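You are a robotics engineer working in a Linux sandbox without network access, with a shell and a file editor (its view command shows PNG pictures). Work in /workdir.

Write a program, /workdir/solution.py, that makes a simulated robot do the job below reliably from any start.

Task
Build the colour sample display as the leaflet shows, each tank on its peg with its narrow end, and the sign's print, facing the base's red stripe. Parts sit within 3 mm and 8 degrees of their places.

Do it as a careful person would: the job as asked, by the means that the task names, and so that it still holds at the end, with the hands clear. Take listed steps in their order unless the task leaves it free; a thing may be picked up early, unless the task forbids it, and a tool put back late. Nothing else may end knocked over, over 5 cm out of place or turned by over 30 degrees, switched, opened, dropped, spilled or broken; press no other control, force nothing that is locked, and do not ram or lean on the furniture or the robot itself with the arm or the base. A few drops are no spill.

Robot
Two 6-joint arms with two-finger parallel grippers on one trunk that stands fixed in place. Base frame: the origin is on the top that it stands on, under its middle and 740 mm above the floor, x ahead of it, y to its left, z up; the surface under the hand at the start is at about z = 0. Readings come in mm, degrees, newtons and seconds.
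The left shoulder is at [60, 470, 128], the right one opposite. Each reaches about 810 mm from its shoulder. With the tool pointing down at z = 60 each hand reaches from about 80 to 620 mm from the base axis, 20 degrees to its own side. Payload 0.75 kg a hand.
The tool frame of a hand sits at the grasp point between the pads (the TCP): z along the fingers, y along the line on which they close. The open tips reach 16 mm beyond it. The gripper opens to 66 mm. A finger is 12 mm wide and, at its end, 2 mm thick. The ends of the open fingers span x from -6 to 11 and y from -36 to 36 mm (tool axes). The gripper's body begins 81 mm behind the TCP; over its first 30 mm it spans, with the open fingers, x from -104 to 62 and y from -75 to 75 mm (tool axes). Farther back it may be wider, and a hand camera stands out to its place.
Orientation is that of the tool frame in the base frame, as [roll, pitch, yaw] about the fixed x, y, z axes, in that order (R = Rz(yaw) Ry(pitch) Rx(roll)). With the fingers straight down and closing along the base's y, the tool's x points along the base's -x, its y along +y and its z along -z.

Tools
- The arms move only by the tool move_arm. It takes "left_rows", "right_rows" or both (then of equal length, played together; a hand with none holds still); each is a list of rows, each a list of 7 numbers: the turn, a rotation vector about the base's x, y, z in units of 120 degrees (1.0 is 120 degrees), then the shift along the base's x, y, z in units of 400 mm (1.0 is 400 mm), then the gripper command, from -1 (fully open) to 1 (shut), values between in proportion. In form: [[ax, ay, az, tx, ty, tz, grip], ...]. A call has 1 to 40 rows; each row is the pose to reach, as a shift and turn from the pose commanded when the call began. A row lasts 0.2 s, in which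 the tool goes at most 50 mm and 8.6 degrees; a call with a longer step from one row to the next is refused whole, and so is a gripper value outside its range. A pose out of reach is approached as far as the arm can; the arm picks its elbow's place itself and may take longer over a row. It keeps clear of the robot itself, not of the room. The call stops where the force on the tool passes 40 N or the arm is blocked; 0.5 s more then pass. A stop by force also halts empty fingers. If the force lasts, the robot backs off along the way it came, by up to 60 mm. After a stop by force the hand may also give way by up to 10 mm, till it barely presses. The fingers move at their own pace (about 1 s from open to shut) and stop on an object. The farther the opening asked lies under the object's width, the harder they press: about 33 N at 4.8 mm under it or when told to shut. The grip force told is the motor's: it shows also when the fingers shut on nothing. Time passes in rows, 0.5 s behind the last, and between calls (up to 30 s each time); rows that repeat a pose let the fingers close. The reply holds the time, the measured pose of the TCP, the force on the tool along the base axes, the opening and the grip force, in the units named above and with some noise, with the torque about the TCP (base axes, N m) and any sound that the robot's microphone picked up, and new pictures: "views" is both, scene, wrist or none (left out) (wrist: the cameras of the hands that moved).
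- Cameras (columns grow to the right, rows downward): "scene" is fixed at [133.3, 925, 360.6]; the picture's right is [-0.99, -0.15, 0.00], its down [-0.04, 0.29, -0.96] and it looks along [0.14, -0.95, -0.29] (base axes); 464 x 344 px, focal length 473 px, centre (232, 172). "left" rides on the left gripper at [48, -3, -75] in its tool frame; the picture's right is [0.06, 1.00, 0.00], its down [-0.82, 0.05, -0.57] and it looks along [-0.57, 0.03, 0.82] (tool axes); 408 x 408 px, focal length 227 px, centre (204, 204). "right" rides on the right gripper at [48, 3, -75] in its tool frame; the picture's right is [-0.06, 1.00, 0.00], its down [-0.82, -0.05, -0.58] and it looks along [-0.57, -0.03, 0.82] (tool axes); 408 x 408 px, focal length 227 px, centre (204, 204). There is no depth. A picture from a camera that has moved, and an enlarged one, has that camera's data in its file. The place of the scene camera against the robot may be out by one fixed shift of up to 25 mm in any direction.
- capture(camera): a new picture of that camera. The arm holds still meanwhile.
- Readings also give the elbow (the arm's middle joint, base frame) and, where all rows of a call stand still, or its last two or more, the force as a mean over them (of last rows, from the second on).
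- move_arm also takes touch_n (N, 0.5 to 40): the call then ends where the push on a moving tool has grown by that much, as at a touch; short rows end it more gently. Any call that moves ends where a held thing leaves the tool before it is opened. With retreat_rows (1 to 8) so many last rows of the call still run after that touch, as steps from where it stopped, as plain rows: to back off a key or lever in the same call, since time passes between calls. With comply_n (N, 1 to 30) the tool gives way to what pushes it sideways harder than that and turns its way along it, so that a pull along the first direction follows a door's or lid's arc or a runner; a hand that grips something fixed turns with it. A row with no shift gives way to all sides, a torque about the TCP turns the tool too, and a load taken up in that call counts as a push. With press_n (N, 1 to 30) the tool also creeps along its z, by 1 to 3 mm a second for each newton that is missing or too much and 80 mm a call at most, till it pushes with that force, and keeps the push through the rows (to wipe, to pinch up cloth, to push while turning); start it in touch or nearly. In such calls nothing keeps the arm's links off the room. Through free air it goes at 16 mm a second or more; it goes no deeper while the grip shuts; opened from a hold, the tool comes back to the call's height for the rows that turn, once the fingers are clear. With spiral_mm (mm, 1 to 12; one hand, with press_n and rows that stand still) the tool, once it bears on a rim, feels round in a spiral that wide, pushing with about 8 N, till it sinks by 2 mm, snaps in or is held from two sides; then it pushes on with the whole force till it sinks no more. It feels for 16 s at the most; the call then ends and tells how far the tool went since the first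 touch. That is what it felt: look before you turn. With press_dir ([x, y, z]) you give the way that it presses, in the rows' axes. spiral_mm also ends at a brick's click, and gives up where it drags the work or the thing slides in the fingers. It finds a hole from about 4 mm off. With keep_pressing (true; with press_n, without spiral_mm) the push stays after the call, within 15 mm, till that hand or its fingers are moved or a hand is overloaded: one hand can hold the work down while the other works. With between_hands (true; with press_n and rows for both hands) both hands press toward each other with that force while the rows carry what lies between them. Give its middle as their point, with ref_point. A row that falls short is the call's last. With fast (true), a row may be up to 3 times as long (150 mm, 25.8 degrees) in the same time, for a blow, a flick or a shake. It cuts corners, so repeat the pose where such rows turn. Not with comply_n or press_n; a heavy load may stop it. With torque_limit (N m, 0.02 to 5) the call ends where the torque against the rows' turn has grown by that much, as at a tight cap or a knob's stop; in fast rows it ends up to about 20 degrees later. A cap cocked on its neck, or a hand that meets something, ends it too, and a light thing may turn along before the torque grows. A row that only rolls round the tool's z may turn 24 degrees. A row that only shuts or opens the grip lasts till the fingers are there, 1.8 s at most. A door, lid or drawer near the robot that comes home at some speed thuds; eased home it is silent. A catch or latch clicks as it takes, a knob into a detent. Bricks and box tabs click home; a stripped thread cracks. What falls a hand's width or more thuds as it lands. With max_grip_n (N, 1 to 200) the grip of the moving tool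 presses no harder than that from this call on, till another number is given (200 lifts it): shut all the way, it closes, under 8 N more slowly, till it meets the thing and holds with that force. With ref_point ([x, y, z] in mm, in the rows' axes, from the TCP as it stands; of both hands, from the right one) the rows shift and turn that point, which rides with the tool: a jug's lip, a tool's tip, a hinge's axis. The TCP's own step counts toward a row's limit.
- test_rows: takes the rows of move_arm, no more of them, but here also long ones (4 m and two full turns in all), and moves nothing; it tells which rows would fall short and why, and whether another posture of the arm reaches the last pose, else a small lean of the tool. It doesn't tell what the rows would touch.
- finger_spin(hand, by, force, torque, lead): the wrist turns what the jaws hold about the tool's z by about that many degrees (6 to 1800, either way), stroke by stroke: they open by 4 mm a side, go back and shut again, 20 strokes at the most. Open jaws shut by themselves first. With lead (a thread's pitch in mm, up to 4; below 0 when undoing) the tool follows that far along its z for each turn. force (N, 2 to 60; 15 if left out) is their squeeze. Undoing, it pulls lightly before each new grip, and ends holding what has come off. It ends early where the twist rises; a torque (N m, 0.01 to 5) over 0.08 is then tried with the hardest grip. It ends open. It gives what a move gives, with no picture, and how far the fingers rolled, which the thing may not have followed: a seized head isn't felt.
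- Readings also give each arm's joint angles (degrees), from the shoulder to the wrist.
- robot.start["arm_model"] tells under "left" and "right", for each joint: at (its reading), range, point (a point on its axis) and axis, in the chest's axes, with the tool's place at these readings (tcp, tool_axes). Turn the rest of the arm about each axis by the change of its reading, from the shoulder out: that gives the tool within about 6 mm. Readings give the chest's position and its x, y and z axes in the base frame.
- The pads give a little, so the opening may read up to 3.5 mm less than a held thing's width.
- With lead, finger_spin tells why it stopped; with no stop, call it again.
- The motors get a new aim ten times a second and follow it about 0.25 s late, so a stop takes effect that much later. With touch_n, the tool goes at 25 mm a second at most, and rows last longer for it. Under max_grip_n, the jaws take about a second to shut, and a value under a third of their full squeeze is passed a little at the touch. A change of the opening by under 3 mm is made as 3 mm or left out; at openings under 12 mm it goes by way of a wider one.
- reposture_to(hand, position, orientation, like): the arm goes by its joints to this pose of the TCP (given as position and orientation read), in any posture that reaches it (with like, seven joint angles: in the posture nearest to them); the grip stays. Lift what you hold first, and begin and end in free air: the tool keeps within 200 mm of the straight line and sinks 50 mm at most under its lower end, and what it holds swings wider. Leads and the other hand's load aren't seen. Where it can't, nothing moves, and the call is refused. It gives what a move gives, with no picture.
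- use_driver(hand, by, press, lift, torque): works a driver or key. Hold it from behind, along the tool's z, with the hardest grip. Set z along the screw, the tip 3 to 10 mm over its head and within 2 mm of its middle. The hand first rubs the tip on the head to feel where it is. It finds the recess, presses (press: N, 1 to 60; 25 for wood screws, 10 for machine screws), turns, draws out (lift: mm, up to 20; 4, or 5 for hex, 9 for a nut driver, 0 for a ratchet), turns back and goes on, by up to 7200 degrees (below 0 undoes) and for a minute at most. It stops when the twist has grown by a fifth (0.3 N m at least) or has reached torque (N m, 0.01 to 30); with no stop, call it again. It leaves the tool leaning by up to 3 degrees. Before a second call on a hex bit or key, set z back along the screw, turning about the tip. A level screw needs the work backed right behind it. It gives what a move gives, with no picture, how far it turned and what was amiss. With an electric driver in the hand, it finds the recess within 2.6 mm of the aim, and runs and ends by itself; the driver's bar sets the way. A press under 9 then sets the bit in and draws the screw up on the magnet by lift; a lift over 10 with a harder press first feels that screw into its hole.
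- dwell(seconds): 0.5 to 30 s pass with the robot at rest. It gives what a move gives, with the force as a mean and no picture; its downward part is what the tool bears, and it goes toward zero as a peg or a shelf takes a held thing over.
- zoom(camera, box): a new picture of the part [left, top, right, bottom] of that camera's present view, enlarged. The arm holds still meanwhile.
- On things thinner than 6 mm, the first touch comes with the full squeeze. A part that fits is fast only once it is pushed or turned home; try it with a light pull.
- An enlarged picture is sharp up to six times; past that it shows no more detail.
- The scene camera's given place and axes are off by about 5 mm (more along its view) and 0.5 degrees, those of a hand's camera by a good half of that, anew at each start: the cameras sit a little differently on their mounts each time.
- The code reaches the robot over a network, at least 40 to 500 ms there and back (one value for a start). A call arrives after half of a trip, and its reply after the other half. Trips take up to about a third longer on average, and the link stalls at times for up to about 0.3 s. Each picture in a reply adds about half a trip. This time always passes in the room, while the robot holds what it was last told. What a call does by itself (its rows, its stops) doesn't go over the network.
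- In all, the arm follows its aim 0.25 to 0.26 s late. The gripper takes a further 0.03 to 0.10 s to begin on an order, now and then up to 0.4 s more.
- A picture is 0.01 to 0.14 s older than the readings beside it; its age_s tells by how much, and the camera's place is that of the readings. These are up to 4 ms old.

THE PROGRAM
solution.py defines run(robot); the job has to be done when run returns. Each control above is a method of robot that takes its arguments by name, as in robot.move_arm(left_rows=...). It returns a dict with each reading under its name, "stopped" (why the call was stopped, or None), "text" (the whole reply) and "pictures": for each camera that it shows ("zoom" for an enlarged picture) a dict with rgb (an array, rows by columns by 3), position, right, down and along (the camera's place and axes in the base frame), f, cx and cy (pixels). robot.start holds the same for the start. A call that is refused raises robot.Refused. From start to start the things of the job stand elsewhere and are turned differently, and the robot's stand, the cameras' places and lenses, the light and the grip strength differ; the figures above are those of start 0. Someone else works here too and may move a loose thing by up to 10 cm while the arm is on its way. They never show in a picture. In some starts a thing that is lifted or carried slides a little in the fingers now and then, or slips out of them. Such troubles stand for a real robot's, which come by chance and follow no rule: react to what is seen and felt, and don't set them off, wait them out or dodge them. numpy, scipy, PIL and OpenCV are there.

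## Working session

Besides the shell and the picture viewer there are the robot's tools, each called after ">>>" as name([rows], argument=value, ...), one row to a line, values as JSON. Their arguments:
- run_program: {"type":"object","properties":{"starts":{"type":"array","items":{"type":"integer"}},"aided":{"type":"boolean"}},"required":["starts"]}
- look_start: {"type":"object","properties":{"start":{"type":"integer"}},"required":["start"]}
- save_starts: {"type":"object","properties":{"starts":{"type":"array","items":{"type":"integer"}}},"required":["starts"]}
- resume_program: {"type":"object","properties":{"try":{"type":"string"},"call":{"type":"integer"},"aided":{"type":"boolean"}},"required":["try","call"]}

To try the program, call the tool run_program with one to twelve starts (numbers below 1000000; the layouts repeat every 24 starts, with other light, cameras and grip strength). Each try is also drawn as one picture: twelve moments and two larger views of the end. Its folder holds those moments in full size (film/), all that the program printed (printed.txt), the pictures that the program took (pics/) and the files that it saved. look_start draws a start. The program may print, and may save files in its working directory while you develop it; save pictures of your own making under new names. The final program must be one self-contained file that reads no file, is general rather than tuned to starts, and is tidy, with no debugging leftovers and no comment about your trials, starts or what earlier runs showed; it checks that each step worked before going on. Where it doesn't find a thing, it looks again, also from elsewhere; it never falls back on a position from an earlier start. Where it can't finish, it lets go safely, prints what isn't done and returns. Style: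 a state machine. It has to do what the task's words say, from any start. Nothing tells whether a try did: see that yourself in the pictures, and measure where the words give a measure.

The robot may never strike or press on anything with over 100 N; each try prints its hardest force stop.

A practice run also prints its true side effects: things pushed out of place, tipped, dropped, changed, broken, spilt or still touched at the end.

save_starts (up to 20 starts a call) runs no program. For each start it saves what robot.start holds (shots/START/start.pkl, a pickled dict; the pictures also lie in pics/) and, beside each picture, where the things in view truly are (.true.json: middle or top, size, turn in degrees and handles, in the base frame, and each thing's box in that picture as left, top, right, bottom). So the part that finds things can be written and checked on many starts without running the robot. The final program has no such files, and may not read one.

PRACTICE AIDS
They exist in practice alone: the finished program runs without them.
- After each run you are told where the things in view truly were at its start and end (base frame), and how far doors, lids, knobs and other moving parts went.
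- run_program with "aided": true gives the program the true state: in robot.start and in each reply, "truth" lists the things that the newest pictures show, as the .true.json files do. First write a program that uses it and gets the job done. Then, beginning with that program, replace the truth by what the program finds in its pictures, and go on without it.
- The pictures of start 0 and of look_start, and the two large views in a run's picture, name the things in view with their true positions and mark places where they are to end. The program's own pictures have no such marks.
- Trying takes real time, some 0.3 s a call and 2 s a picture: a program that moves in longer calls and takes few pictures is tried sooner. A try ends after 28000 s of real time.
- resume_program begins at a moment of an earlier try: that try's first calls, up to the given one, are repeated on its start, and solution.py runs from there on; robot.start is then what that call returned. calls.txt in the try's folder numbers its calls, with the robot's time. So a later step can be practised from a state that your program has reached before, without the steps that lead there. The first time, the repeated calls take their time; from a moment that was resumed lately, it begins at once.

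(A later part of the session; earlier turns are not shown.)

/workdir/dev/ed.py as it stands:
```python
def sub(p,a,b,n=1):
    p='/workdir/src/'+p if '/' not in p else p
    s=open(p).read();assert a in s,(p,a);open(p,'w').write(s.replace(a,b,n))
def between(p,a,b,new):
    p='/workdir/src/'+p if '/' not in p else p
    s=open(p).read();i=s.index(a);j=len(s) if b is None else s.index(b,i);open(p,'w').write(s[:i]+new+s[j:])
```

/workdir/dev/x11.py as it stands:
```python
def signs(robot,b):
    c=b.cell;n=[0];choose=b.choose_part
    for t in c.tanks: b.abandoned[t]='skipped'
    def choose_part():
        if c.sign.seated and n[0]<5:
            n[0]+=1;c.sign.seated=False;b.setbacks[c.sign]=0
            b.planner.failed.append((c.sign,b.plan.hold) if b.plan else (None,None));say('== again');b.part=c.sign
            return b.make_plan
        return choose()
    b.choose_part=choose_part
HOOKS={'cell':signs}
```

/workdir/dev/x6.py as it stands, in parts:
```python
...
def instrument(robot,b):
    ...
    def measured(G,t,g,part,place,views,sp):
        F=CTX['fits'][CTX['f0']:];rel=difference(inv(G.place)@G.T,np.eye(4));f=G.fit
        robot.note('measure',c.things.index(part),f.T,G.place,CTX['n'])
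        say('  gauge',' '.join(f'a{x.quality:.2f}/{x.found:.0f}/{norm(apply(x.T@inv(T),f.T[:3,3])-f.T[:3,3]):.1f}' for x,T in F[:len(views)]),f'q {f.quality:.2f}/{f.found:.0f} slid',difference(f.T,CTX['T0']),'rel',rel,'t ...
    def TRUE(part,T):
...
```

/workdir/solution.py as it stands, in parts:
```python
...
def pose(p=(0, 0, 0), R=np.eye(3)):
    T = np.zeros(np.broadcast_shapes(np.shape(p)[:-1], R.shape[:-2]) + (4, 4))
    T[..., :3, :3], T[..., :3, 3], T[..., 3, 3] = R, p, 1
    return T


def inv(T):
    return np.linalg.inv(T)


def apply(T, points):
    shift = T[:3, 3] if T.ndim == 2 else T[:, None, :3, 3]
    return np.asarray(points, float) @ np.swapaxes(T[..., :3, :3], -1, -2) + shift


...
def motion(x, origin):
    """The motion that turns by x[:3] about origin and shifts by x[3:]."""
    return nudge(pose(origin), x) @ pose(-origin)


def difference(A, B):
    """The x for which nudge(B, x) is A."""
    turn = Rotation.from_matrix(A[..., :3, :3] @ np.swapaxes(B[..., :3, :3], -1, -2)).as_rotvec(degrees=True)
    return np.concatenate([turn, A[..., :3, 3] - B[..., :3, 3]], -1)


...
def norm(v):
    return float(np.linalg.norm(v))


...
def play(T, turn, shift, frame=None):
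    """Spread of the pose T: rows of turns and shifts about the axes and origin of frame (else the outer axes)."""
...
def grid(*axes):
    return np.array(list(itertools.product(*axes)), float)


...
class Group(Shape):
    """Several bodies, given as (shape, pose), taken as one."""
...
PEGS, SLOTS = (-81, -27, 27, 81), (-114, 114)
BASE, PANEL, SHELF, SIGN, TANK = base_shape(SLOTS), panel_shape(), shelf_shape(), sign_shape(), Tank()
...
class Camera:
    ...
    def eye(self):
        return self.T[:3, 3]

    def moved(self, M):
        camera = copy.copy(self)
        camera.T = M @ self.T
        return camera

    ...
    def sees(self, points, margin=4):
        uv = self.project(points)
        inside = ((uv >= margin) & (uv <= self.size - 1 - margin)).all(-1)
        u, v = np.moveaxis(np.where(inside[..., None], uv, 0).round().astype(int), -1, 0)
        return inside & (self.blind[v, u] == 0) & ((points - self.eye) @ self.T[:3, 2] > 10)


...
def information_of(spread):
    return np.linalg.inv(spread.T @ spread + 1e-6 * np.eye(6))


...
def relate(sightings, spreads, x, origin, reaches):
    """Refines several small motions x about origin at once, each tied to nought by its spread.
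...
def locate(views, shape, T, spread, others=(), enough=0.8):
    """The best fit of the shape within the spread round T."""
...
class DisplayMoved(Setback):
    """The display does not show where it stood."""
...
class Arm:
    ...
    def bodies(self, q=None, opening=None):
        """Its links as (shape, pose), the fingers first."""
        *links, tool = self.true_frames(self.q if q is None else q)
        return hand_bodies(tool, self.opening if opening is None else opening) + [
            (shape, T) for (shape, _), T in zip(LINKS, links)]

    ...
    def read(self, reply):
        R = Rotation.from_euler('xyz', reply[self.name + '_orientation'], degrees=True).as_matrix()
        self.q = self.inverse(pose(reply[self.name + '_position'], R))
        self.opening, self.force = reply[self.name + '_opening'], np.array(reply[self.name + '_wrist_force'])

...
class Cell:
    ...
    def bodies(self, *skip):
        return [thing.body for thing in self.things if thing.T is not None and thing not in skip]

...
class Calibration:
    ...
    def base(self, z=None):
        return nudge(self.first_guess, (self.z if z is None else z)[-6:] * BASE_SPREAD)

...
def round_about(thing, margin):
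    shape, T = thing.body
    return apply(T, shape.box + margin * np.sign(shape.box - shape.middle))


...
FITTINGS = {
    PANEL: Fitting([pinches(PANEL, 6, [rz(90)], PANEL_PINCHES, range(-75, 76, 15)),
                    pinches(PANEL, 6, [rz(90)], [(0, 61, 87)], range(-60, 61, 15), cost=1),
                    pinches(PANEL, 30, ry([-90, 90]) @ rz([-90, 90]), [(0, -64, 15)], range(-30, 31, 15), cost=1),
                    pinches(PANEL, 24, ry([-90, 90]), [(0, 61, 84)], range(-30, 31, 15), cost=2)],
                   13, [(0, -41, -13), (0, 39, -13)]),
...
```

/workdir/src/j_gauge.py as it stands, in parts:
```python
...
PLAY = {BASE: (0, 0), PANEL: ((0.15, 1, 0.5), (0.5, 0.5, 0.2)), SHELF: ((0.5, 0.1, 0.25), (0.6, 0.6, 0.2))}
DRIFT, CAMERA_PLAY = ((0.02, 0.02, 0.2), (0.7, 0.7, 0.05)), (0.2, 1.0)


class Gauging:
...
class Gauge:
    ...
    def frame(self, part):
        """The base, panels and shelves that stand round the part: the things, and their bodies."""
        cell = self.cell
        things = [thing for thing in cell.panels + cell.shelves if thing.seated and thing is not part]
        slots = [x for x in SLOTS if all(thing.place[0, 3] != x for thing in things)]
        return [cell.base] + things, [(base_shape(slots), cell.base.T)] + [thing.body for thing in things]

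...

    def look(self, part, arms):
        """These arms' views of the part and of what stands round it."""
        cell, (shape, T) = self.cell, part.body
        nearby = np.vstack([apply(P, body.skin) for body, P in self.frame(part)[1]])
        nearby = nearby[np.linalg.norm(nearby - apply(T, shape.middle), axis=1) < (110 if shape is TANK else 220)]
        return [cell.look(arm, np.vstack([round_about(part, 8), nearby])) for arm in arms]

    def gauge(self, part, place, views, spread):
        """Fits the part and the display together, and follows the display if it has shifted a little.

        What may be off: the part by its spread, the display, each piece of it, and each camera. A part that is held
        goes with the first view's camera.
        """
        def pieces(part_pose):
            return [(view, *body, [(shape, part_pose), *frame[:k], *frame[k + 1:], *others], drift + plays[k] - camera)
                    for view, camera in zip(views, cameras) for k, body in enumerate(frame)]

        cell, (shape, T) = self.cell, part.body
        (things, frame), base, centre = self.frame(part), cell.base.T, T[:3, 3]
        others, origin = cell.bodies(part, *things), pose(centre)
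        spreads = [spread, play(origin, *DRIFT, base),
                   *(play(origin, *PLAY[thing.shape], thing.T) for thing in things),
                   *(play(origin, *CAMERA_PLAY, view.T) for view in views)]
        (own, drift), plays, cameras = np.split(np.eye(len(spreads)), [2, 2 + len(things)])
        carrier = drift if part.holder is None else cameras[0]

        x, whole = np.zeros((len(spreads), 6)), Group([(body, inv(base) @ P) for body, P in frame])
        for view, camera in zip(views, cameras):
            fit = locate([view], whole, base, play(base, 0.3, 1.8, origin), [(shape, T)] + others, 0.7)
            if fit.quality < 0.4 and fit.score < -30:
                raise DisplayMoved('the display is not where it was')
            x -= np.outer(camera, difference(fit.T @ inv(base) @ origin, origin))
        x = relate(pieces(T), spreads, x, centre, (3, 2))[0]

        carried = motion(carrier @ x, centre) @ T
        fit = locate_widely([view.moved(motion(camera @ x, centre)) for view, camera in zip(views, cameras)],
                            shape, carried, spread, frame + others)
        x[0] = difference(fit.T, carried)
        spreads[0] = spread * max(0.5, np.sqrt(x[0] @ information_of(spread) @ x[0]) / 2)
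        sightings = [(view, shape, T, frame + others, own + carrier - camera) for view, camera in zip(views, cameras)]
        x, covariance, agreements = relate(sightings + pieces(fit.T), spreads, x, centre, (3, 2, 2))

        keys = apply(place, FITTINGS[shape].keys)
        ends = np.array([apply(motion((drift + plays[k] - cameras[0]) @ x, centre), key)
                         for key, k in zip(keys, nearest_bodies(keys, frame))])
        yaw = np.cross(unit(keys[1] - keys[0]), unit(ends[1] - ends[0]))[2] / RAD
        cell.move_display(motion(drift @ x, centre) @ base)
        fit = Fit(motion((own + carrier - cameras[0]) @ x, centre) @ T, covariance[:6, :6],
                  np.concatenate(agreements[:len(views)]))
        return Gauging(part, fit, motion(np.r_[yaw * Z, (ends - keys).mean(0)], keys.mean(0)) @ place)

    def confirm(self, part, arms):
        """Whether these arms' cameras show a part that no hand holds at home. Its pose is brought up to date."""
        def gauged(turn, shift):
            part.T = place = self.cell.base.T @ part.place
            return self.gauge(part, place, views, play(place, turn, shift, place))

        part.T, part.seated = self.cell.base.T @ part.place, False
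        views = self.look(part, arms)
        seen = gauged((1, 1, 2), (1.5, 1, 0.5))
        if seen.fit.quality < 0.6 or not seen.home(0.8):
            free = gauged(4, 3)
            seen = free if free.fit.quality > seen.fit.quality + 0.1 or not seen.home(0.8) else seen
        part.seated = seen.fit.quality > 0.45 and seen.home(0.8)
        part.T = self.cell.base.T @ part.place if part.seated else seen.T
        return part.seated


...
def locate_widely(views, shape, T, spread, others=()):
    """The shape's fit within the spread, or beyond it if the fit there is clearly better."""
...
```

```bash
cd /workdir && cat src/d_arm.py
```

```text
# ----------------------------------------------------------------------------------------------
# The arms: kinematics, calibration, and moving soft joints precisely
# ----------------------------------------------------------------------------------------------
UPPER_ARM, FOREARM, HAND = np.array([59.55, 0, 300]), 300.0, 199.8
LOW, HIGH = np.array([-60, -42, 21, -100, 14, -171]), np.array([115, 72, 164, 100, 122, 171])
PARKED = np.array([14.0, -22, 100, 0, 102, 0])
SAG = np.array([0, 0.16, 0.10, 0.6, 0.2, 0.1])  # degrees that each joint gives under 1 N m
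TRAIL = np.array([0.31, 0.6, 0.45, 0.15, 0.16, 0.4])  # by which it stops short of its aim
FRICTION = np.array([0.25, 0.58, 0.33, 0.05, 0.08, 0.18])  # by which its aim has to lead before it stirs
MOST_SLACK, MOST_TURN = np.array([0.5, 2.0, 0.9, 0.6, 0.4, 0.4]), 0.7  # limits on the lead while the hand touches
TOUCH_FORCE, PRESS_FORCE = 2.0, 7.0
ERROR_SPREAD = np.r_[[0.35] * 3, [2.5] * 3, 1.2, 0.6, 0.6, 3.5, 2, 2, 0.06, 0.2, 0.3, 0.3, [3.5] * 3]
UNCALIBRATED_SLOP, MAX_OPENING, WRIST_AHEAD = 25.0, 66.0, 85.0
ROW_SHIFT, ROW_TURN, MAX_ROWS = 38.0, 8.0, 40


class Setback(Exception):
    """A step could not be made or did not work."""


class Bump(Setback):
    """The arm has met something."""


class DisplayMoved(Setback):
    """The display does not show where it stood."""


class RackMoved(Setback):
    """A part does not show where it stood in the rack."""


class BadHold(Setback):
    """The part can't be fitted as it is held."""


def camera_pose(picture):
    u, _, vt = np.linalg.svd(np.array([picture['right'], picture['down'], picture['along']], float).T)
    return pose(picture['position'], u @ vt)


def line(A, B, step=12.0):
    """Poses from A (left out) to B along a straight line."""
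    x = difference(B, A)
    count = int(max(norm(x[3:]) / step, norm(x[:3]) / 5)) + 1
    return np.array([nudge(A, x * (k + 1) / count) for k in range(count)])


class Arm:
    """One arm. Joint vectors q are as the motors read them; poses are true ones, after calibration."""

    def __init__(self, robot, name):
        self.robot, self.name = robot, name
        self.side = 1 if name == 'right' else -1
        self.shoulder = np.array(robot.start['arm_model'][name]['point'][1]) + robot.start['chest position']
        self.errors, self.slop = np.zeros(len(ERROR_SPREAD)), UNCALIBRATED_SLOP
        self.read(robot.start)
        picture = robot.start['pictures'][name]
        self.nominal_mount = inv(self.forward(self.q)) @ camera_pose(picture)
        self.f, self.pixels = picture['f'], len(picture['rgb'])
        self.aim, self.grip, self.bumps = self.resting_aim(self.q), -1.0, []
        self.other = self.wood = self.part = self.hold = self.grasp = self.way_out = None

    # Kinematics. These take one pose or joint vector, or an array of them.
    def frames(self, q):
        """The frames of the upper arm, the forearm and the tool."""
        q = np.asarray(q).T
        upper = pose(self.shoulder, rz(self.side * q[0]) @ ry(q[1]))
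        fore = upper @ pose(UPPER_ARM, ry(q[2]))
        wrist = fore @ pose(FOREARM * Z, rz(self.side * q[3]) @ ry(q[4]) @ rz(self.side * q[5]))
        return upper, fore, wrist @ pose(HAND * Z)

    def forward(self, q):
        return self.frames(q)[2]

    def inverse(self, T):
        x, y, z = (T[..., :3, 3] - HAND * T[..., :3, 2] - self.shoulder).T
        upper, bend = norm(UPPER_ARM), np.arctan2(UPPER_ARM[0], UPPER_ARM[2])
        cosine = (x ** 2 + y ** 2 + z ** 2 - upper ** 2 - FOREARM ** 2) / (2 * upper * FOREARM)
        elbow, waist = np.arccos(np.clip(cosine, -1, 1)), np.arctan2(y, x)
        lift = np.arctan2(np.hypot(x, y), z) - np.arctan2(FOREARM * np.sin(elbow), upper + FOREARM * np.cos(elbow))
        M = ry(-(lift + elbow) / RAD) @ rz(-waist / RAD) @ T[..., :3, :3]
        return np.degrees([self.side * waist, lift - bend, elbow + bend,
                           self.side * np.arctan2(M[..., 1, 2], M[..., 0, 2]), np.arccos(np.clip(M[..., 2, 2], -1, 1)),
                           self.side * np.arctan2(M[..., 2, 1], -M[..., 2, 0])]).T

    def loads(self, q):
        """Roughly the torque of the arm's own weight on each joint, in N m."""
        upper, fore, tool = self.frames(q)
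        elbow, wrist = fore[..., :3, 3], tool[..., :3, 3] - HAND * tool[..., :3, 2]
        outward = np.cross(upper[..., :3, 1], Z)
        twist = 0.9 * np.cross(Z, tool[..., :3, :3] @ [-10, 0, 100])
        about_elbow = (1.35 * (wrist - elbow) * outward + twist * upper[..., :3, 1]).sum(-1)
        about_shoulder = about_elbow + 2.28 * ((elbow - self.shoulder) * outward).sum(-1)
        axes = self.side * fore[..., :3, 2], unit(np.cross(fore[..., :3, 2], tool[..., :3, 2]))
        return 9.81e-3 * np.array([0 * about_elbow, about_shoulder, about_elbow,
                                   *((twist * axis).sum(-1) for axis in axes), 0 * about_elbow]).T

    def resting_aim(self, q):
        return q - SAG * self.loads(q)

    def true_joints(self, q, errors=None):
        """The errors: the camera's mount (6), the joints' offsets (6), their flex under load (4), a shift (3)."""
        errors = self.errors if errors is None else errors
        return q + errors[6:12] + np.r_[0, errors[12:16], 0] * (self.loads(q) - [0, 8, 4, 0, 0, 0])

    def true_frames(self, q, errors=None):
        errors = self.errors if errors is None else errors
        return [pose(errors[16:]) @ T for T in self.frames(self.true_joints(q, errors))]

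    def tool_at(self, q):
        return self.true_frames(q)[2]

    def camera_at(self, q, errors=None):
        errors = self.errors if errors is None else errors
        return self.true_frames(q, errors)[2] @ nudge(self.nominal_mount, errors[:6])

    def joints_for(self, T):
        q = self.inverse(pose(-self.errors[16:]) @ T)
        return 2 * q - self.true_joints(q)

    def room(self, T):
        """How many degrees the tightest joint has to spare at this pose; negative if out of reach."""
        q = self.inverse(pose(-self.errors[16:]) @ T) - self.errors[6:12]
        return np.minimum(q - LOW, HIGH - q).min(-1)

    @property
    def tool(self):
        return self.tool_at(self.q)

    @property
    def mount(self):
        return nudge(self.nominal_mount, self.errors[:6])

    def box_round(self, points):
        """The square of the camera's picture that holds the points, or None if that is nearly all of it."""
        local = apply(inv(self.camera_at(self.q)), points)
        uv = np.clip(local[:, :2] / np.maximum(local[:, 2:], 1) * self.f + self.pixels / 2, 0, self.pixels)
        half = int(max(np.ptp(uv, axis=0).max() / 2 + 8, self.pixels / 12))
        u, v = np.clip((uv.min(0) + uv.max(0)) / 2, half, self.pixels - half).astype(int).tolist()
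        return [u - half, v - half, u + half, v + half] if half < 0.45 * self.pixels else None

    # The room that the arm takes up
    def bodies(self, q=None, opening=None):
        """Its links as (shape, pose), the fingers first."""
        *links, tool = self.true_frames(self.q if q is None else q)
        return hand_bodies(tool, self.opening if opening is None else opening) + [
            (shape, T) for (shape, _), T in zip(LINKS, links)]

    def covers(self, q, opening, other_q, other_opening):
        """The solids of the robot that may be in this arm's picture."""
        bodies = self.bodies(q, opening)
        return [apply(T, solid) for shape, T in bodies[:2] + bodies[3:] + self.other.bodies(other_q, other_opening)
                for solid in shape.solids]

    def spheres(self, qs, opening, load=None):
        """For each joint vector, spheres (x, y, z, radius) over the arm and the points that its hand carries."""
        upper, fore, tool = self.true_frames(qs)
        sets = [(tool, hand_spheres(opening, load) + (0, 0, 0, self.slop)), (fore, LINKS[1][1]), (upper, ELBOW_SPHERES)]
        return np.concatenate([placed(T, spheres) for T, spheres in sets], 1)

    def own_gaps(self, qs, opening, load=None):
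        """For each joint vector, the room between the hand with its load and the arm's own foot and upper arm.

        The wrist also has to stay well ahead of the waist's axis, where the arm's posture would be ambiguous.
        """
        upper, _, tool = self.frames(qs)
        ahead = ((apply(tool, [-HAND * Z])[:, 0] - self.shoulder) * np.cross(upper[:, :3, 1], Z)).sum(1)
        x, y, z, radius = (placed(tool, GUARD_SPHERES) - (*self.shoulder[:2], 0, 0)).T
        foot = np.hypot(np.maximum(np.hypot(x, y) - GUARD_DRUM[0], 0), np.maximum(z - GUARD_DRUM[1], 0)) - radius
        spheres = placed(inv(upper) @ tool, hand_spheres(opening, load))
        return np.min([foot.min(0), gaps(spheres, [(LINKS[0][0], np.eye(4))]), ahead - WRIST_AHEAD], 0)

    # Moving
    def read(self, reply):
        R = Rotation.from_euler('xyz', reply[self.name + '_orientation'], degrees=True).as_matrix()
        self.q = self.inverse(pose(reply[self.name + '_position'], R))
        self.opening, self.force = reply[self.name + '_opening'], np.array(reply[self.name + '_wrist_force'])

    def send(self, aims, **options):
        """One call through these joint aims."""
        steps = difference(self.forward(aims), self.forward(self.aim)) / ([120] * 3 + [400] * 3)
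        rows = [[*map(float, step), self.grip] for step in steps]
        try:
            reply = self.robot.move_arm(**{self.name + '_rows': rows}, **options)
        except self.robot.Refused as refusal:
            raise Setback(str(refusal))
        self.aim = aims[-1]
        trouble = reply['stopped'] or next((reply[key] for key in reply if 'out of reach' in key), None)
        for arm in (self, self.other):
            arm.read(reply)
            if trouble:
                arm.aim = arm.resting_aim(arm.q)
        if trouble:
            raise (Bump if any(word in str(trouble) for word in ('blocked', 'force')) else Setback)(trouble)

    def rows_through(self, aims, speed):
        """Aims along the same way, one row apart at this speed, easing in and out."""
        fine = np.vstack([np.linspace(a, b, int(abs(b - a).max() / 4) + 1, endpoint=False)
                          for a, b in zip(aims, aims[1:])] + [aims[-1:]])
        poses = self.forward(fine)
        steps = difference(poses[1:], poses[:-1])
        cost = np.maximum(np.linalg.norm(steps[:, :3], axis=1) / ROW_TURN,
                          np.linalg.norm(steps[:, 3:], axis=1) / (ROW_SHIFT * speed))
        run = np.r_[0, np.cumsum(cost + 1e-6)]
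        ends = np.cumsum(np.r_[0.5, np.ones(int(run[-1] + 0.15)), 0.35])
        return np.array([np.interp(ends / ends[-1] * run[-1], run, joint) for joint in fine.T]).T

    def follow(self, targets, speed=1.0):
        """Moves through joint targets in free air, allowing for sag and friction."""
        way = np.vstack([self.q, targets])
        heading = np.clip(np.diff(way, axis=0) / 0.3, -1, 1)
        rows = self.rows_through(np.vstack([self.aim, self.resting_aim(way[1:]) + TRAIL * heading]), speed)
        for first in range(0, len(rows), MAX_ROWS):
            self.send(rows[first:first + MAX_ROWS])
        rest = self.resting_aim(self.q)
        sliding = (abs(heading[-1]) == 1) & (abs(self.q - way[0]) > 1)
        self.aim = np.where(sliding, (self.aim + rest + TRAIL * heading[-1]) / 2, self.aim)
        self.aim = np.clip(self.aim, rest - 1.3 * TRAIL, rest + 1.3 * TRAIL)

    def drive(self, route):
        """Follows a route from stop to stop. If the arm meets something, it notes the posture and goes back."""
        for q in route:
            last_stop = self.q
            try:
                self.follow(q[None])
            except Bump:
                self.bumps.append(self.q)
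                self.follow(last_stop[None], 0.5)
                raise

    def go(self, T, speed=1.0):
        """Moves the tool along a straight line."""
        way = line(self.tool, T)
        if self.room(way).min() < -3:
            raise Setback('out of reach')
        self.follow(self.joints_for(way), speed)

    def creep(self, T, keys, touching=False):
        """One small step that brings the key points (tool axes) to where T has them, sparing joints a reversal."""
        def measure(P):
            points = apply(P, keys) * (1, 1, 0.5) / np.sqrt(len(keys))
            return np.r_[points.ravel(), 0.8 / RAD * P[:3, :3].ravel()]

        if touching:
            turn = difference(T, self.tool)[:3]
            T = motion(np.r_[turn * min(MOST_TURN / norm(turn) - 1, 0), 0, 0, 0], apply(T, keys).mean(0)) @ T
        now = measure(self.tool)
        J = np.array([(measure(P) - now) / 0.01 for P in self.tool_at(self.q + 0.01 * np.eye(6))]).T
        slack, free = self.aim - self.resting_aim(self.q), np.ones(6, bool)
        for _ in range(3):
            step = np.linalg.solve(J.T @ J * np.outer(free, free) + 0.1 * np.eye(6), free * (J.T @ (measure(T) - now)))
            free &= (step * slack >= 0) | (abs(step) * np.linalg.norm(J, axis=0) > 0.4)
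        step = step * free * min(1, 5 / (abs(step).max() + 1e-9))
        step += np.sign(step) * np.maximum(FRICTION - slack * np.sign(step), 0)
        if touching:
            step += np.clip(slack, -MOST_SLACK, MOST_SLACK) - slack
        self.send(self.rows_through(np.array([self.aim, self.aim + step]), 0.25))
        if not touching:
            rest = self.resting_aim(self.q)
            self.aim = np.clip(self.aim, rest - 1.5 * FRICTION, rest + 1.5 * FRICTION)

    def misses(self, T, keys, up):
        """How far the key points are aside from where T has them, as vectors, and how far above."""
        errors = apply(self.tool, keys) - apply(T, keys)
        return errors - np.outer(errors @ up, up), (errors @ up).mean()

    def settle(self, T, keys, up, tolerance, touching=False):
        """Creeps down onto T, against the direction up, or until it is borne. Returns how far off the keys end."""
        free = max(self.force @ up, 3)
        for steps_left in range(9, -1, -1):
            aside, above = self.misses(T, keys, up)
            aside = np.linalg.norm(aside, axis=1).max()
            there = aside < tolerance * (1 + 0.4 * (steps_left < 5)) and -2.5 < above < 1.5
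            if there or not steps_left or self.force @ up > free + PRESS_FORCE:
                return max(aside, abs(above))
            height = max(above - max(2, 0.55 * above), 0 if aside < 1.5 * tolerance else 1.2)
            self.creep(shifted(T, height * up), keys, touching)

    def press(self, T, keys):
        """Creeps down to T until something bears the hand, giving way to what guides it from the side."""
        first, free, stalls = self.misses(T, keys, Z)[1], np.clip(self.force[2], 3, 7), 0
        for _ in range(16):
            aside, above = self.misses(T, keys, Z)
            if above < -1.5 or stalls == 2 or self.force[2] > free + PRESS_FORCE:
                break
            inside = first - above > 5
            given = inside * aside.mean(0) / max(norm(aside.mean(0)), 1)
            self.creep(shifted(T, given + max(above - (3.5 if inside else 2.2), -2.5) * Z), keys, touching=True)
            borne = above - self.misses(T, keys, Z)[1] < 0.6 and self.force[2] > free + TOUCH_FORCE
            stalls = stalls + 1 if borne else 0

    def relax(self):
        """Takes the push off whatever the hand bears on."""
        rest = self.resting_aim(self.q)
        self.send(self.rows_through(np.array([self.aim, np.clip(self.aim, rest - FRICTION, rest + FRICTION)]), 0.25))

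    def set_opening(self, opening):
        grip = float(np.clip(1 - 2 * opening / MAX_OPENING, -1, 1))
        if grip != self.grip:
            self.grip = grip
            self.send(self.aim[None])

    def grips(self, width):
        """Whether the shut fingers have something of that width between them."""
        return self.grip == 1 and abs(self.opening + 1 - width) < min(0.47 * width, 3.5)


def hand_bodies(tool, opening):
    mirror = np.diag([1.0, -1, 1])
    return [(ONE_FINGER, tool @ pose(side * opening / 2 * Y, R)) for side, R in ((-1, mirror), (1, np.eye(3)))] + [
        (HAND_BODY, tool)]


def hand_spheres(opening, load=None):
    points = np.vstack(fingers_at(opening, FINGER_SKIN) + ([] if load is None else [load]))
    return np.vstack([HAND_SPHERES, np.c_[points, np.zeros(len(points))]])


def placed(poses, spheres):
    radii = np.broadcast_to(spheres[:, 3:], (len(poses), len(spheres), 1))
    return np.concatenate([apply(poses, spheres[:, :3]), radii], 2)


def gaps(spheres, bodies, most=30.0):
    """For each set of spheres, the least distance to the bodies, up to most."""
    flat = spheres.reshape(-1, 4)
    least = np.full(len(flat), most)
    low, high = (flat[:, :3] + side * (flat[:, 3:] + most) for side in (-1, 1))
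    low, high = np.ascontiguousarray(low.T), np.ascontiguousarray(high.T)
    for shape, T in bodies:
        box = apply(T, shape.box)
        near = np.flatnonzero(((low < box.max(0)[:, None]) & (high > box.min(0)[:, None])).all(0))
        if len(near):
            distances = shape.distances(apply(inv(T), flat[near, :3])) - flat[near, 3]
            least[near] = np.minimum(least[near], distances)
    return least.reshape(spheres.shape[:2]).min(1)


def heights(spheres):
    return (spheres[..., 2] - spheres[..., 3]).min(1)
```

```bash
cd /workdir && sed -n 1,120p src/i_plan.py; grep -n "def pose_error" -A22 src/*.py; grep -n "def round_about" -A8 src/*.py; cat dev/replay.py dev/ed.py
```

```text
# ----------------------------------------------------------------------------------------------
# Planning: which hand holds a part how, and whether it has to change hands on the way to its place
# ----------------------------------------------------------------------------------------------
HOVER = 76.0
HANDOVER_COST, RELAY_COST = 7.0, 9.0
PANEL_BALANCE = np.array([0, 14, 33])
PANEL_PINCHES = np.vstack([grid([0], (-58, -28), [15]), grid([0], (8, 30), [40]), grid([0], (-2, 14, 32, 60), [51])])
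SHELF_PINCHES = grid(range(-75, 76, 25), [0], [0])
Hold = collections.namedtuple('Hold', 'arm grasp width firm')
Plan = collections.namedtuple('Plan', 'cost hold goal taker rest', defaults=(None, None))
SIGHT_LINE = np.linspace((42, 0, -62, 0), (22, 0, -20, 0), 5)


class Holds:
    """Ways to hold a shape where it has this width: the tool's poses in its frame, the least awkward first.

    Only firm holds will do for seating. The others serve to get the part into a better position.
    """

    def __init__(self, width, firm, poses, costs):
        order = np.argsort(costs)[:np.isfinite(costs).sum()]
        self.width, self.firm, self.poses, self.costs = width, firm, np.array(poses)[order], np.array(costs)[order]

    def rated(self, extra):
        return Holds(self.width, self.firm, self.poses, self.costs + extra)

    def hold(self, arm, k=0):
        return Hold(arm, self.poses[k], self.width, self.firm)


def present_hold(arm):
    return arm.hold._replace(grasp=arm.grasp)


def only(hold):
    return Holds(hold.width, hold.firm, [hold.grasp], [0])


def opening_for(width):
    return min(width + 15, MAX_OPENING)


def off_the_table(tools, width):
    """The tool poses, raised a little where the finger tips would be under the table's top."""
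    tips = apply(tools, np.vstack(fingers_at(opening_for(width), FINGER[:4])))
    return shifted(tools, np.multiply.outer(np.clip(-0.7 - tips[..., 2].min(-1), 0, 3.5), Z))


def clear_of(part, tools, width):
    """At which of the tool poses, given in the part's frame, the open hand is off the part."""
    return gaps(placed(tools, hand_spheres(opening_for(width))), [(part.shape, np.eye(4))]) > 11


def way_in(tools):
    """From where the hand comes to take a part: above, but in the plane of its pads and with the part in view."""
    angle = np.minimum(np.arctan2(-tools[..., 2, 0], -tools[..., 2, 2]), 25 * RAD)[..., None]
    return -tools[..., :3, 0] * np.sin(angle) - tools[..., :3, 2] * np.cos(angle)


def pinches(shape, width, axes, points, leans, rolls=(0,), cost=0):
    """Holds at these points from above any of the axes, closing along their y, leaning about it and rolled off it.

    Leaning fingers take a shelf's thin edge with a corner only.
    """
    poses, costs, tips = [], [], np.vstack(fingers_at(opening_for(width), FINGER[:4]))
    balance = PANEL_BALANCE if shape is PANEL else shape.middle
    for frame, point, yaw, lean, roll in itertools.product(axes, np.array(points, float), (0, 180), leans, rolls):
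        R = upright(yaw, lean, roll)
        dip = ((tips - PAD) @ R[2]).min() + TIP - PAD[2]
        poses.append(pose(point - frame @ (R @ PAD + dip * Z), frame @ R))
        askew = abs(lean) / 18 if shape is SHELF else ((lean + 8) / 35) ** 2
        along, _, above = (point - balance) @ frame / 40
        costs.append(cost + abs(roll) / 4 + askew + along ** 2 + max(above, 0))
    free = gaps(placed(np.array(poses), HAND_SPHERES), [(shape, np.eye(4))]) > 5
    return Holds(width, cost == 0, poses, np.where(free, costs, np.inf))


class Fitting:
    """How a shape is put in: its holds (the first for that), how deep it goes, and the points that have to meet."""

    def __init__(self, holds, depth, keys, weights=(1, 1, 0.3), aside=0.0):
        self.holds, self.depth, self.keys = holds, depth, np.array(keys, float)
        self.weights, self.aside = weights, aside

    def approach(self, height):
        """The shift from the place at this height on the way in, in the base's axes."""
        return np.array([0, -self.aside * np.clip((height - self.depth - 4) / 10, 0, 1), height])


FITTINGS = {
    PANEL: Fitting([pinches(PANEL, 6, [rz(90)], PANEL_PINCHES, range(-75, 76, 15)),
                    pinches(PANEL, 6, [rz(90)], [(0, 61, 87)], range(-60, 61, 15), cost=1),
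                    pinches(PANEL, 30, ry([-90, 90]) @ rz([-90, 90]), [(0, -64, 15)], range(-30, 31, 15), cost=1),
                    pinches(PANEL, 24, ry([-90, 90]), [(0, 61, 84)], range(-30, 31, 15), cost=2)],
                   13, [(0, -41, -13), (0, 39, -13)]),
    SHELF: Fitting([pinches(SHELF, 56, [np.eye(3)], SHELF_PINCHES - 4.5 * Z, range(-45, 46, 15)),
                    pinches(SHELF, 56, [np.eye(3)], SHELF_PINCHES - 8 * Z, range(-30, 31, 15), (-6, 6)).rated(4),
                    pinches(SHELF, 56, [rx(180)], SHELF_PINCHES - Z, range(-45, 46, 15), cost=1)],
                   8, [(-114, 0, -6), (114, 0, -6)], aside=7),
    SIGN: Fitting([pinches(SIGN, 3, [np.eye(3)], grid((-100, -70, -35, 0, 35, 70, 100), [0], [44]),
                           range(-60, 61, 15))], 28, [(-114, 0, 0), (114, 0, 0)], (1, 0.6, 0.4)),
    TANK: Fitting([pinches(TANK, 29.5, [rz(90)], [(0, 8, 7)], range(-50, 51, 10)),
                   pinches(TANK, 29.5, [rz(90)], [(0, 8, 7)], range(-45, 46, 15), (-22, -12, 12, 22), cost=1),
                   pinches(TANK, 52, ry([0, 90, -90, 180]), [(0, 0, 7)], range(-49, 50, 7), (-10, 0, 10), cost=4)],
                  8.4, [(0, -8, 0), (0, 8, 0)])}


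def pairings(part, gives, takes):
    """The cost of each of the first holds against each hold by which the other hand may take the part over."""
    if not len(gives.poses) or not len(takes.poses):
        return np.zeros((0, len(takes.poses)))
    ways = np.concatenate([takes.poses @ pose(-back * Z) for back in (0, HOVER / 2)])
    spheres = placed(ways, hand_spheres(opening_for(takes.width)))
    room = np.array([gaps(spheres, hand_bodies(grasp, opening_for(gives.width))).reshape(2, -1).min(0)
                     for grasp in gives.poses[:40]])
    clear = [clear_of(part, holds.poses @ pose(-HOVER * Z), holds.width) for holds in (gives, takes)]
    costs = gives.costs[:40, None] + takes.costs + 30 / np.maximum(room, 9) - 1
    return np.where((room > 9) & np.outer(clear[0][:40], clear[1]), costs, np.inf)
src/h_scout.py:290:def pose_error(camera, shape, T, others, points, axes=np.eye(3)):
src/h_scout.py-291-    """By about how many mm along the axes a picture from this camera would misplace these points of the shape."""
src/h_scout.py-292-    J = np.concatenate([np.cross(points[:, None] - T[:3, 3], axes) * RAD, np.tile(axes, (len(points), 1, 1))], 2)
src/h_scout.py-293-    return np.sqrt(np.einsum('nij,jk,nik', J, expected_covariance(camera, shape, T, others), J) / len(points))
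src/h_scout.py:234:def round_about(thing, margin):
src/h_scout.py-235-    shape, T = thing.body
src/h_scout.py-236-    return apply(T, shape.box + margin * np.sign(shape.box - shape.middle))
src/h_scout.py-237-
src/h_scout.py-238-
src/h_scout.py-239-def clarity(camera, kind, T, bodies):
src/h_scout.py-240-    """How much of the shape the camera has in view, and how near and how squarely."""
src/h_scout.py-241-    points = apply(T, kind.inside)
src/h_scout.py-242-    way = camera.eye - points.mean(0)
"""rebuilds cell state and views from a run's log"""
from fake import *
class Run:
    def __init__(s,run):
        s.L=log.read(run);s.start=int(str(run).split('_')[1]);s.calls=[None];s.views={};s.states=[];s.measures=[];s.fits=[]
        for n,k,r in s.L[1:]:
            if n!='note': s.calls.append((n,k,r))
            elif k[0]=='view': s.views[k[6]]=k
            elif k[0]=='state': s.states.append(k)
            elif k[0]=='measure': s.measures.append(k)
            elif k[0]=='fit': s.fits.append(k)
        f=Fake(0);f.start=s.L[0][2];f.r=dict(f.start);s.robot=f;s.cell=Cell(f)
    def restore(s,snap,c=None):
        c=c or s.cell
        for t,(T,seated) in zip(c.things,snap['things']): t.T,t.seated,t.holder=T,seated,None
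        for a,d in zip(c.arms,snap['arms']):
            for k,v in d.items():
                if k!='part': setattr(a,k,v)
            a.part=None if d['part'] is None else c.things[d['part']]
            if a.part:
                a.part.holder=a;G=a.grasp;y=np.round(G[:3,1]);Rr=Rotation.align_vectors([y],[G[:3,1]])[0].as_matrix()@G[:3,:3];p=apply(G,PAD)*(1-abs(y))
                a.hold=Hold(a,d.get('held',pose(p-Rr@PAD,Rr)),d['width'],d.get('firm',True))
        for t,m in zip(c.things,snap.get('more',[])): t.source,t.near=m[:2]
        c.walls.T=snap['walls'];s.part=None if snap['part'] is None else c.things[snap['part']];s.plain=snap['plain']
        return c
    def view(s,n):
        k=s.views[n];c=s.restore(k[7]);a=c.left if k[1]=='left' else c.right
        v=View(a,list(s.calls[n][2]['pictures'].values())[0]);v.truth=s.calls[n][2].get('truth');v.n=n;return v
    def truth(s,n,name):
        return [t for t in s.calls[n][2].get('truth') or [] if name in t['name']]
def sub(p,a,b,n=1):
    p='/workdir/src/'+p if '/' not in p else p
    s=open(p).read();assert a in s,(p,a);open(p,'w').write(s.replace(a,b,n))
def between(p,a,b,new):
    p='/workdir/src/'+p if '/' not in p else p
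    s=open(p).read();i=s.index(a);j=len(s) if b is None else s.index(b,i);open(p,'w').write(s[:i]+new+s[j:])
```

```bash
cd /workdir && cp -r src tmp/src_ctx12 && cat > dev/e1.py <<'EOF'
from ed import *
sub('j_gauge.py','''DRIFT, CAMERA_PLAY = ((0.02, 0.02, 0.2), (0.7, 0.7, 0.05)), (0.2, 1.0)
''','''DRIFT, CAMERA_PLAY = ((0.02, 0.02, 0.2), (0.7, 0.7, 0.05)), (0.2, 1.0)
SIGN_ENDS = [grid((x - 40, x + 40), (-20, 20), (-30, 72)) for x in SLOTS]
''')
between('j_gauge.py','''    def look(self, part, arms):''','''    def gauge(self''','''    def look(self, part, arms):
        """These arms' views of the part and of what stands round it, and free hands' close-ups of a sign's ends."""
        cell, (shape, T) = self.cell, part.body
        nearby = np.vstack([apply(P, body.skin) for body, P in self.frame(part)[1]])
        nearby = nearby[np.linalg.norm(nearby - apply(T, shape.middle), axis=1) < (110 if shape is TANK else 220)]
        views = [cell.look(arm, np.vstack([round_about(part, 8), nearby])) for arm in arms]
        ends = [apply(T, end) for end in SIGN_ENDS if shape is SIGN]
        return views + [cell.look(view.arm, end) for view in views for end in ends
                        if view.arm.part is None and view.sees(end).mean() > 0.4]

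''')
between('j_gauge.py','''        def pieces(part_pose):''','''        keys = apply(place, FITTINGS[shape].keys)''','''        def pieces(part_pose):
            return [(view, *body, [(shape, part_pose), *frame[:k], *frame[k + 1:], *others], drift + plays[k] - camera)
                    for view, camera in shots for k, body in enumerate(frame)]

        cell, (shape, T), arms = self.cell, part.body, list(dict.fromkeys(view.arm for view in views))
        (things, frame), base, centre = self.frame(part), cell.base.T, T[:3, 3]
        others, origin = cell.bodies(part, *things), pose(centre)
        spreads = [spread, play(origin, *DRIFT, base),
                   *(play(origin, *PLAY[thing.shape], thing.T) for thing in things),
                   *(play(origin, *CAMERA_PLAY, view.T) for view in views[:len(arms)])]
        (own, drift), plays, cameras = np.split(np.eye(len(spreads)), [2, 2 + len(things)])
        carrier = drift if part.holder is None else cameras[0]
        shots = [(view, cameras[arms.index(view.arm)]) for view in views]

        x, whole = np.zeros((len(spreads), 6)), Group([(body, inv(base) @ P) for body, P in frame])
        for arm, camera in zip(arms, cameras):
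            fit = locate([view for view in views if view.arm is arm], whole, base, play(base, 0.3, 1.8, origin),
                         [(shape, T)] + others, 0.7)
            if fit.quality < 0.4 and fit.score < -30:
                raise DisplayMoved('the display is not where it was')
            x -= np.outer(camera, difference(fit.T @ inv(base) @ origin, origin))
        x = relate(pieces(T), spreads, x, centre, (3, 2))[0]

        carried = motion(carrier @ x, centre) @ T
        fit = locate_widely([view.moved(motion(camera @ x, centre)) for view, camera in shots],
                            shape, carried, spread, frame + others)
        x[0] = difference(fit.T, carried)
        spreads[0] = spread * max(0.5, np.sqrt(x[0] @ information_of(spread) @ x[0]) / 2)
        sightings = [(view, shape, T, frame + others, own + carrier - camera) for view, camera in shots]
        x, covariance, agreements = relate(sightings + pieces(fit.T), spreads, x, centre, (3, 2, 2))

''')
sub('j_gauge.py','''seen = gauged((1, 1, 2), (1.5, 1, 0.5))''','''seen = gauged((1, 1, 2), (3 if part.shape is SIGN else 1.5, 1, 0.5))''')
EOF
python3 -c "import sys;sys.path.insert(0,'dev');exec(open('dev/e1.py').read())" && awk 'length>120' src/*.py; sed -i 's/for x,T in F\[:len(views)\])/for x,T in F[:len({v.arm for v in views})])/; s/'"'"'true'"'"',TRUE(part,G.T)/'"'"'true'"'"',TRUE(part,G.T),len(views),f"sx {np.sqrt(G.place[:3,0]@f.covariance[3:,3:]@G.place[:3,0]):.2f}"/' dev/x6.py && grep -n "say('  gauge'" dev/x6.py && python3 dev/build.py dev/x6.py dev/x11.py && python3 -c "import ast;ast.parse(open('solution.py').read())"; ls runs | tail -8; cat dev/w1.py
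```

```text
43:        say('  gauge',' '.join(f'a{x.quality:.2f}/{x.found:.0f}/{norm(apply(x.T@inv(T),f.T[:3,3])-f.T[:3,3]):.1f}' for x,T in F[:len({v.arm for v in views})]),f'q {f.quality:.2f}/{f.found:.0f} slid',difference(f.T,CTX['T0']),'rel',rel,'true',TRUE(part,G.T),len(views),f"sx {np.sqrt(G.place[:3,0]@f.covariance[3:,3:]@G.place[:3,0]):.2f}",f'{t:.1f}s')
027_start182
027_start183
028_start151
028_start159
028_start161
028_start163
028_start169
028_start180
"""how far the hand springs when it lets go"""
from replay import *
import glob,collections
np.set_printoptions(precision=1,suppress=True,linewidth=200)
out=collections.defaultdict(list)
for run in sys.argv[1:]:
  for d in sorted(glob.glob(f'../runs/0{run}_start*')):
    s=d.split('start')[1];R=Run(f'{run}_{s}');last={};st=None;n=0
    for nm,k,r in R.L[1:]:
        if nm=='note':
            if k[0]=='state': st=k[1];part=k[3]['part']
            continue
        n+=1
        if nm!='move_arm': continue
        for a in('left','right'):
            rows=k.get(a+'_rows')
            if rows and a in last and last[a][1]==1 and rows[-1][6]<1 and len(rows)==1 and st in('seat','hand_over','relay'):
                out[st,R.cell.things[part].name.split()[-1]].append((round(norm(np.array(r[a+'_position'])-last[a][0]),1),f'{run}_{s}:{n}'))
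            if rows: last[a]=np.array(r[a+'_position']),rows[-1][6]
for k,v in sorted(out.items()):
    x=np.array([a for a,_ in v]);print(k,len(v),np.percentile(x,[50,75,90,97]),sorted(v)[::-1][:5])
```

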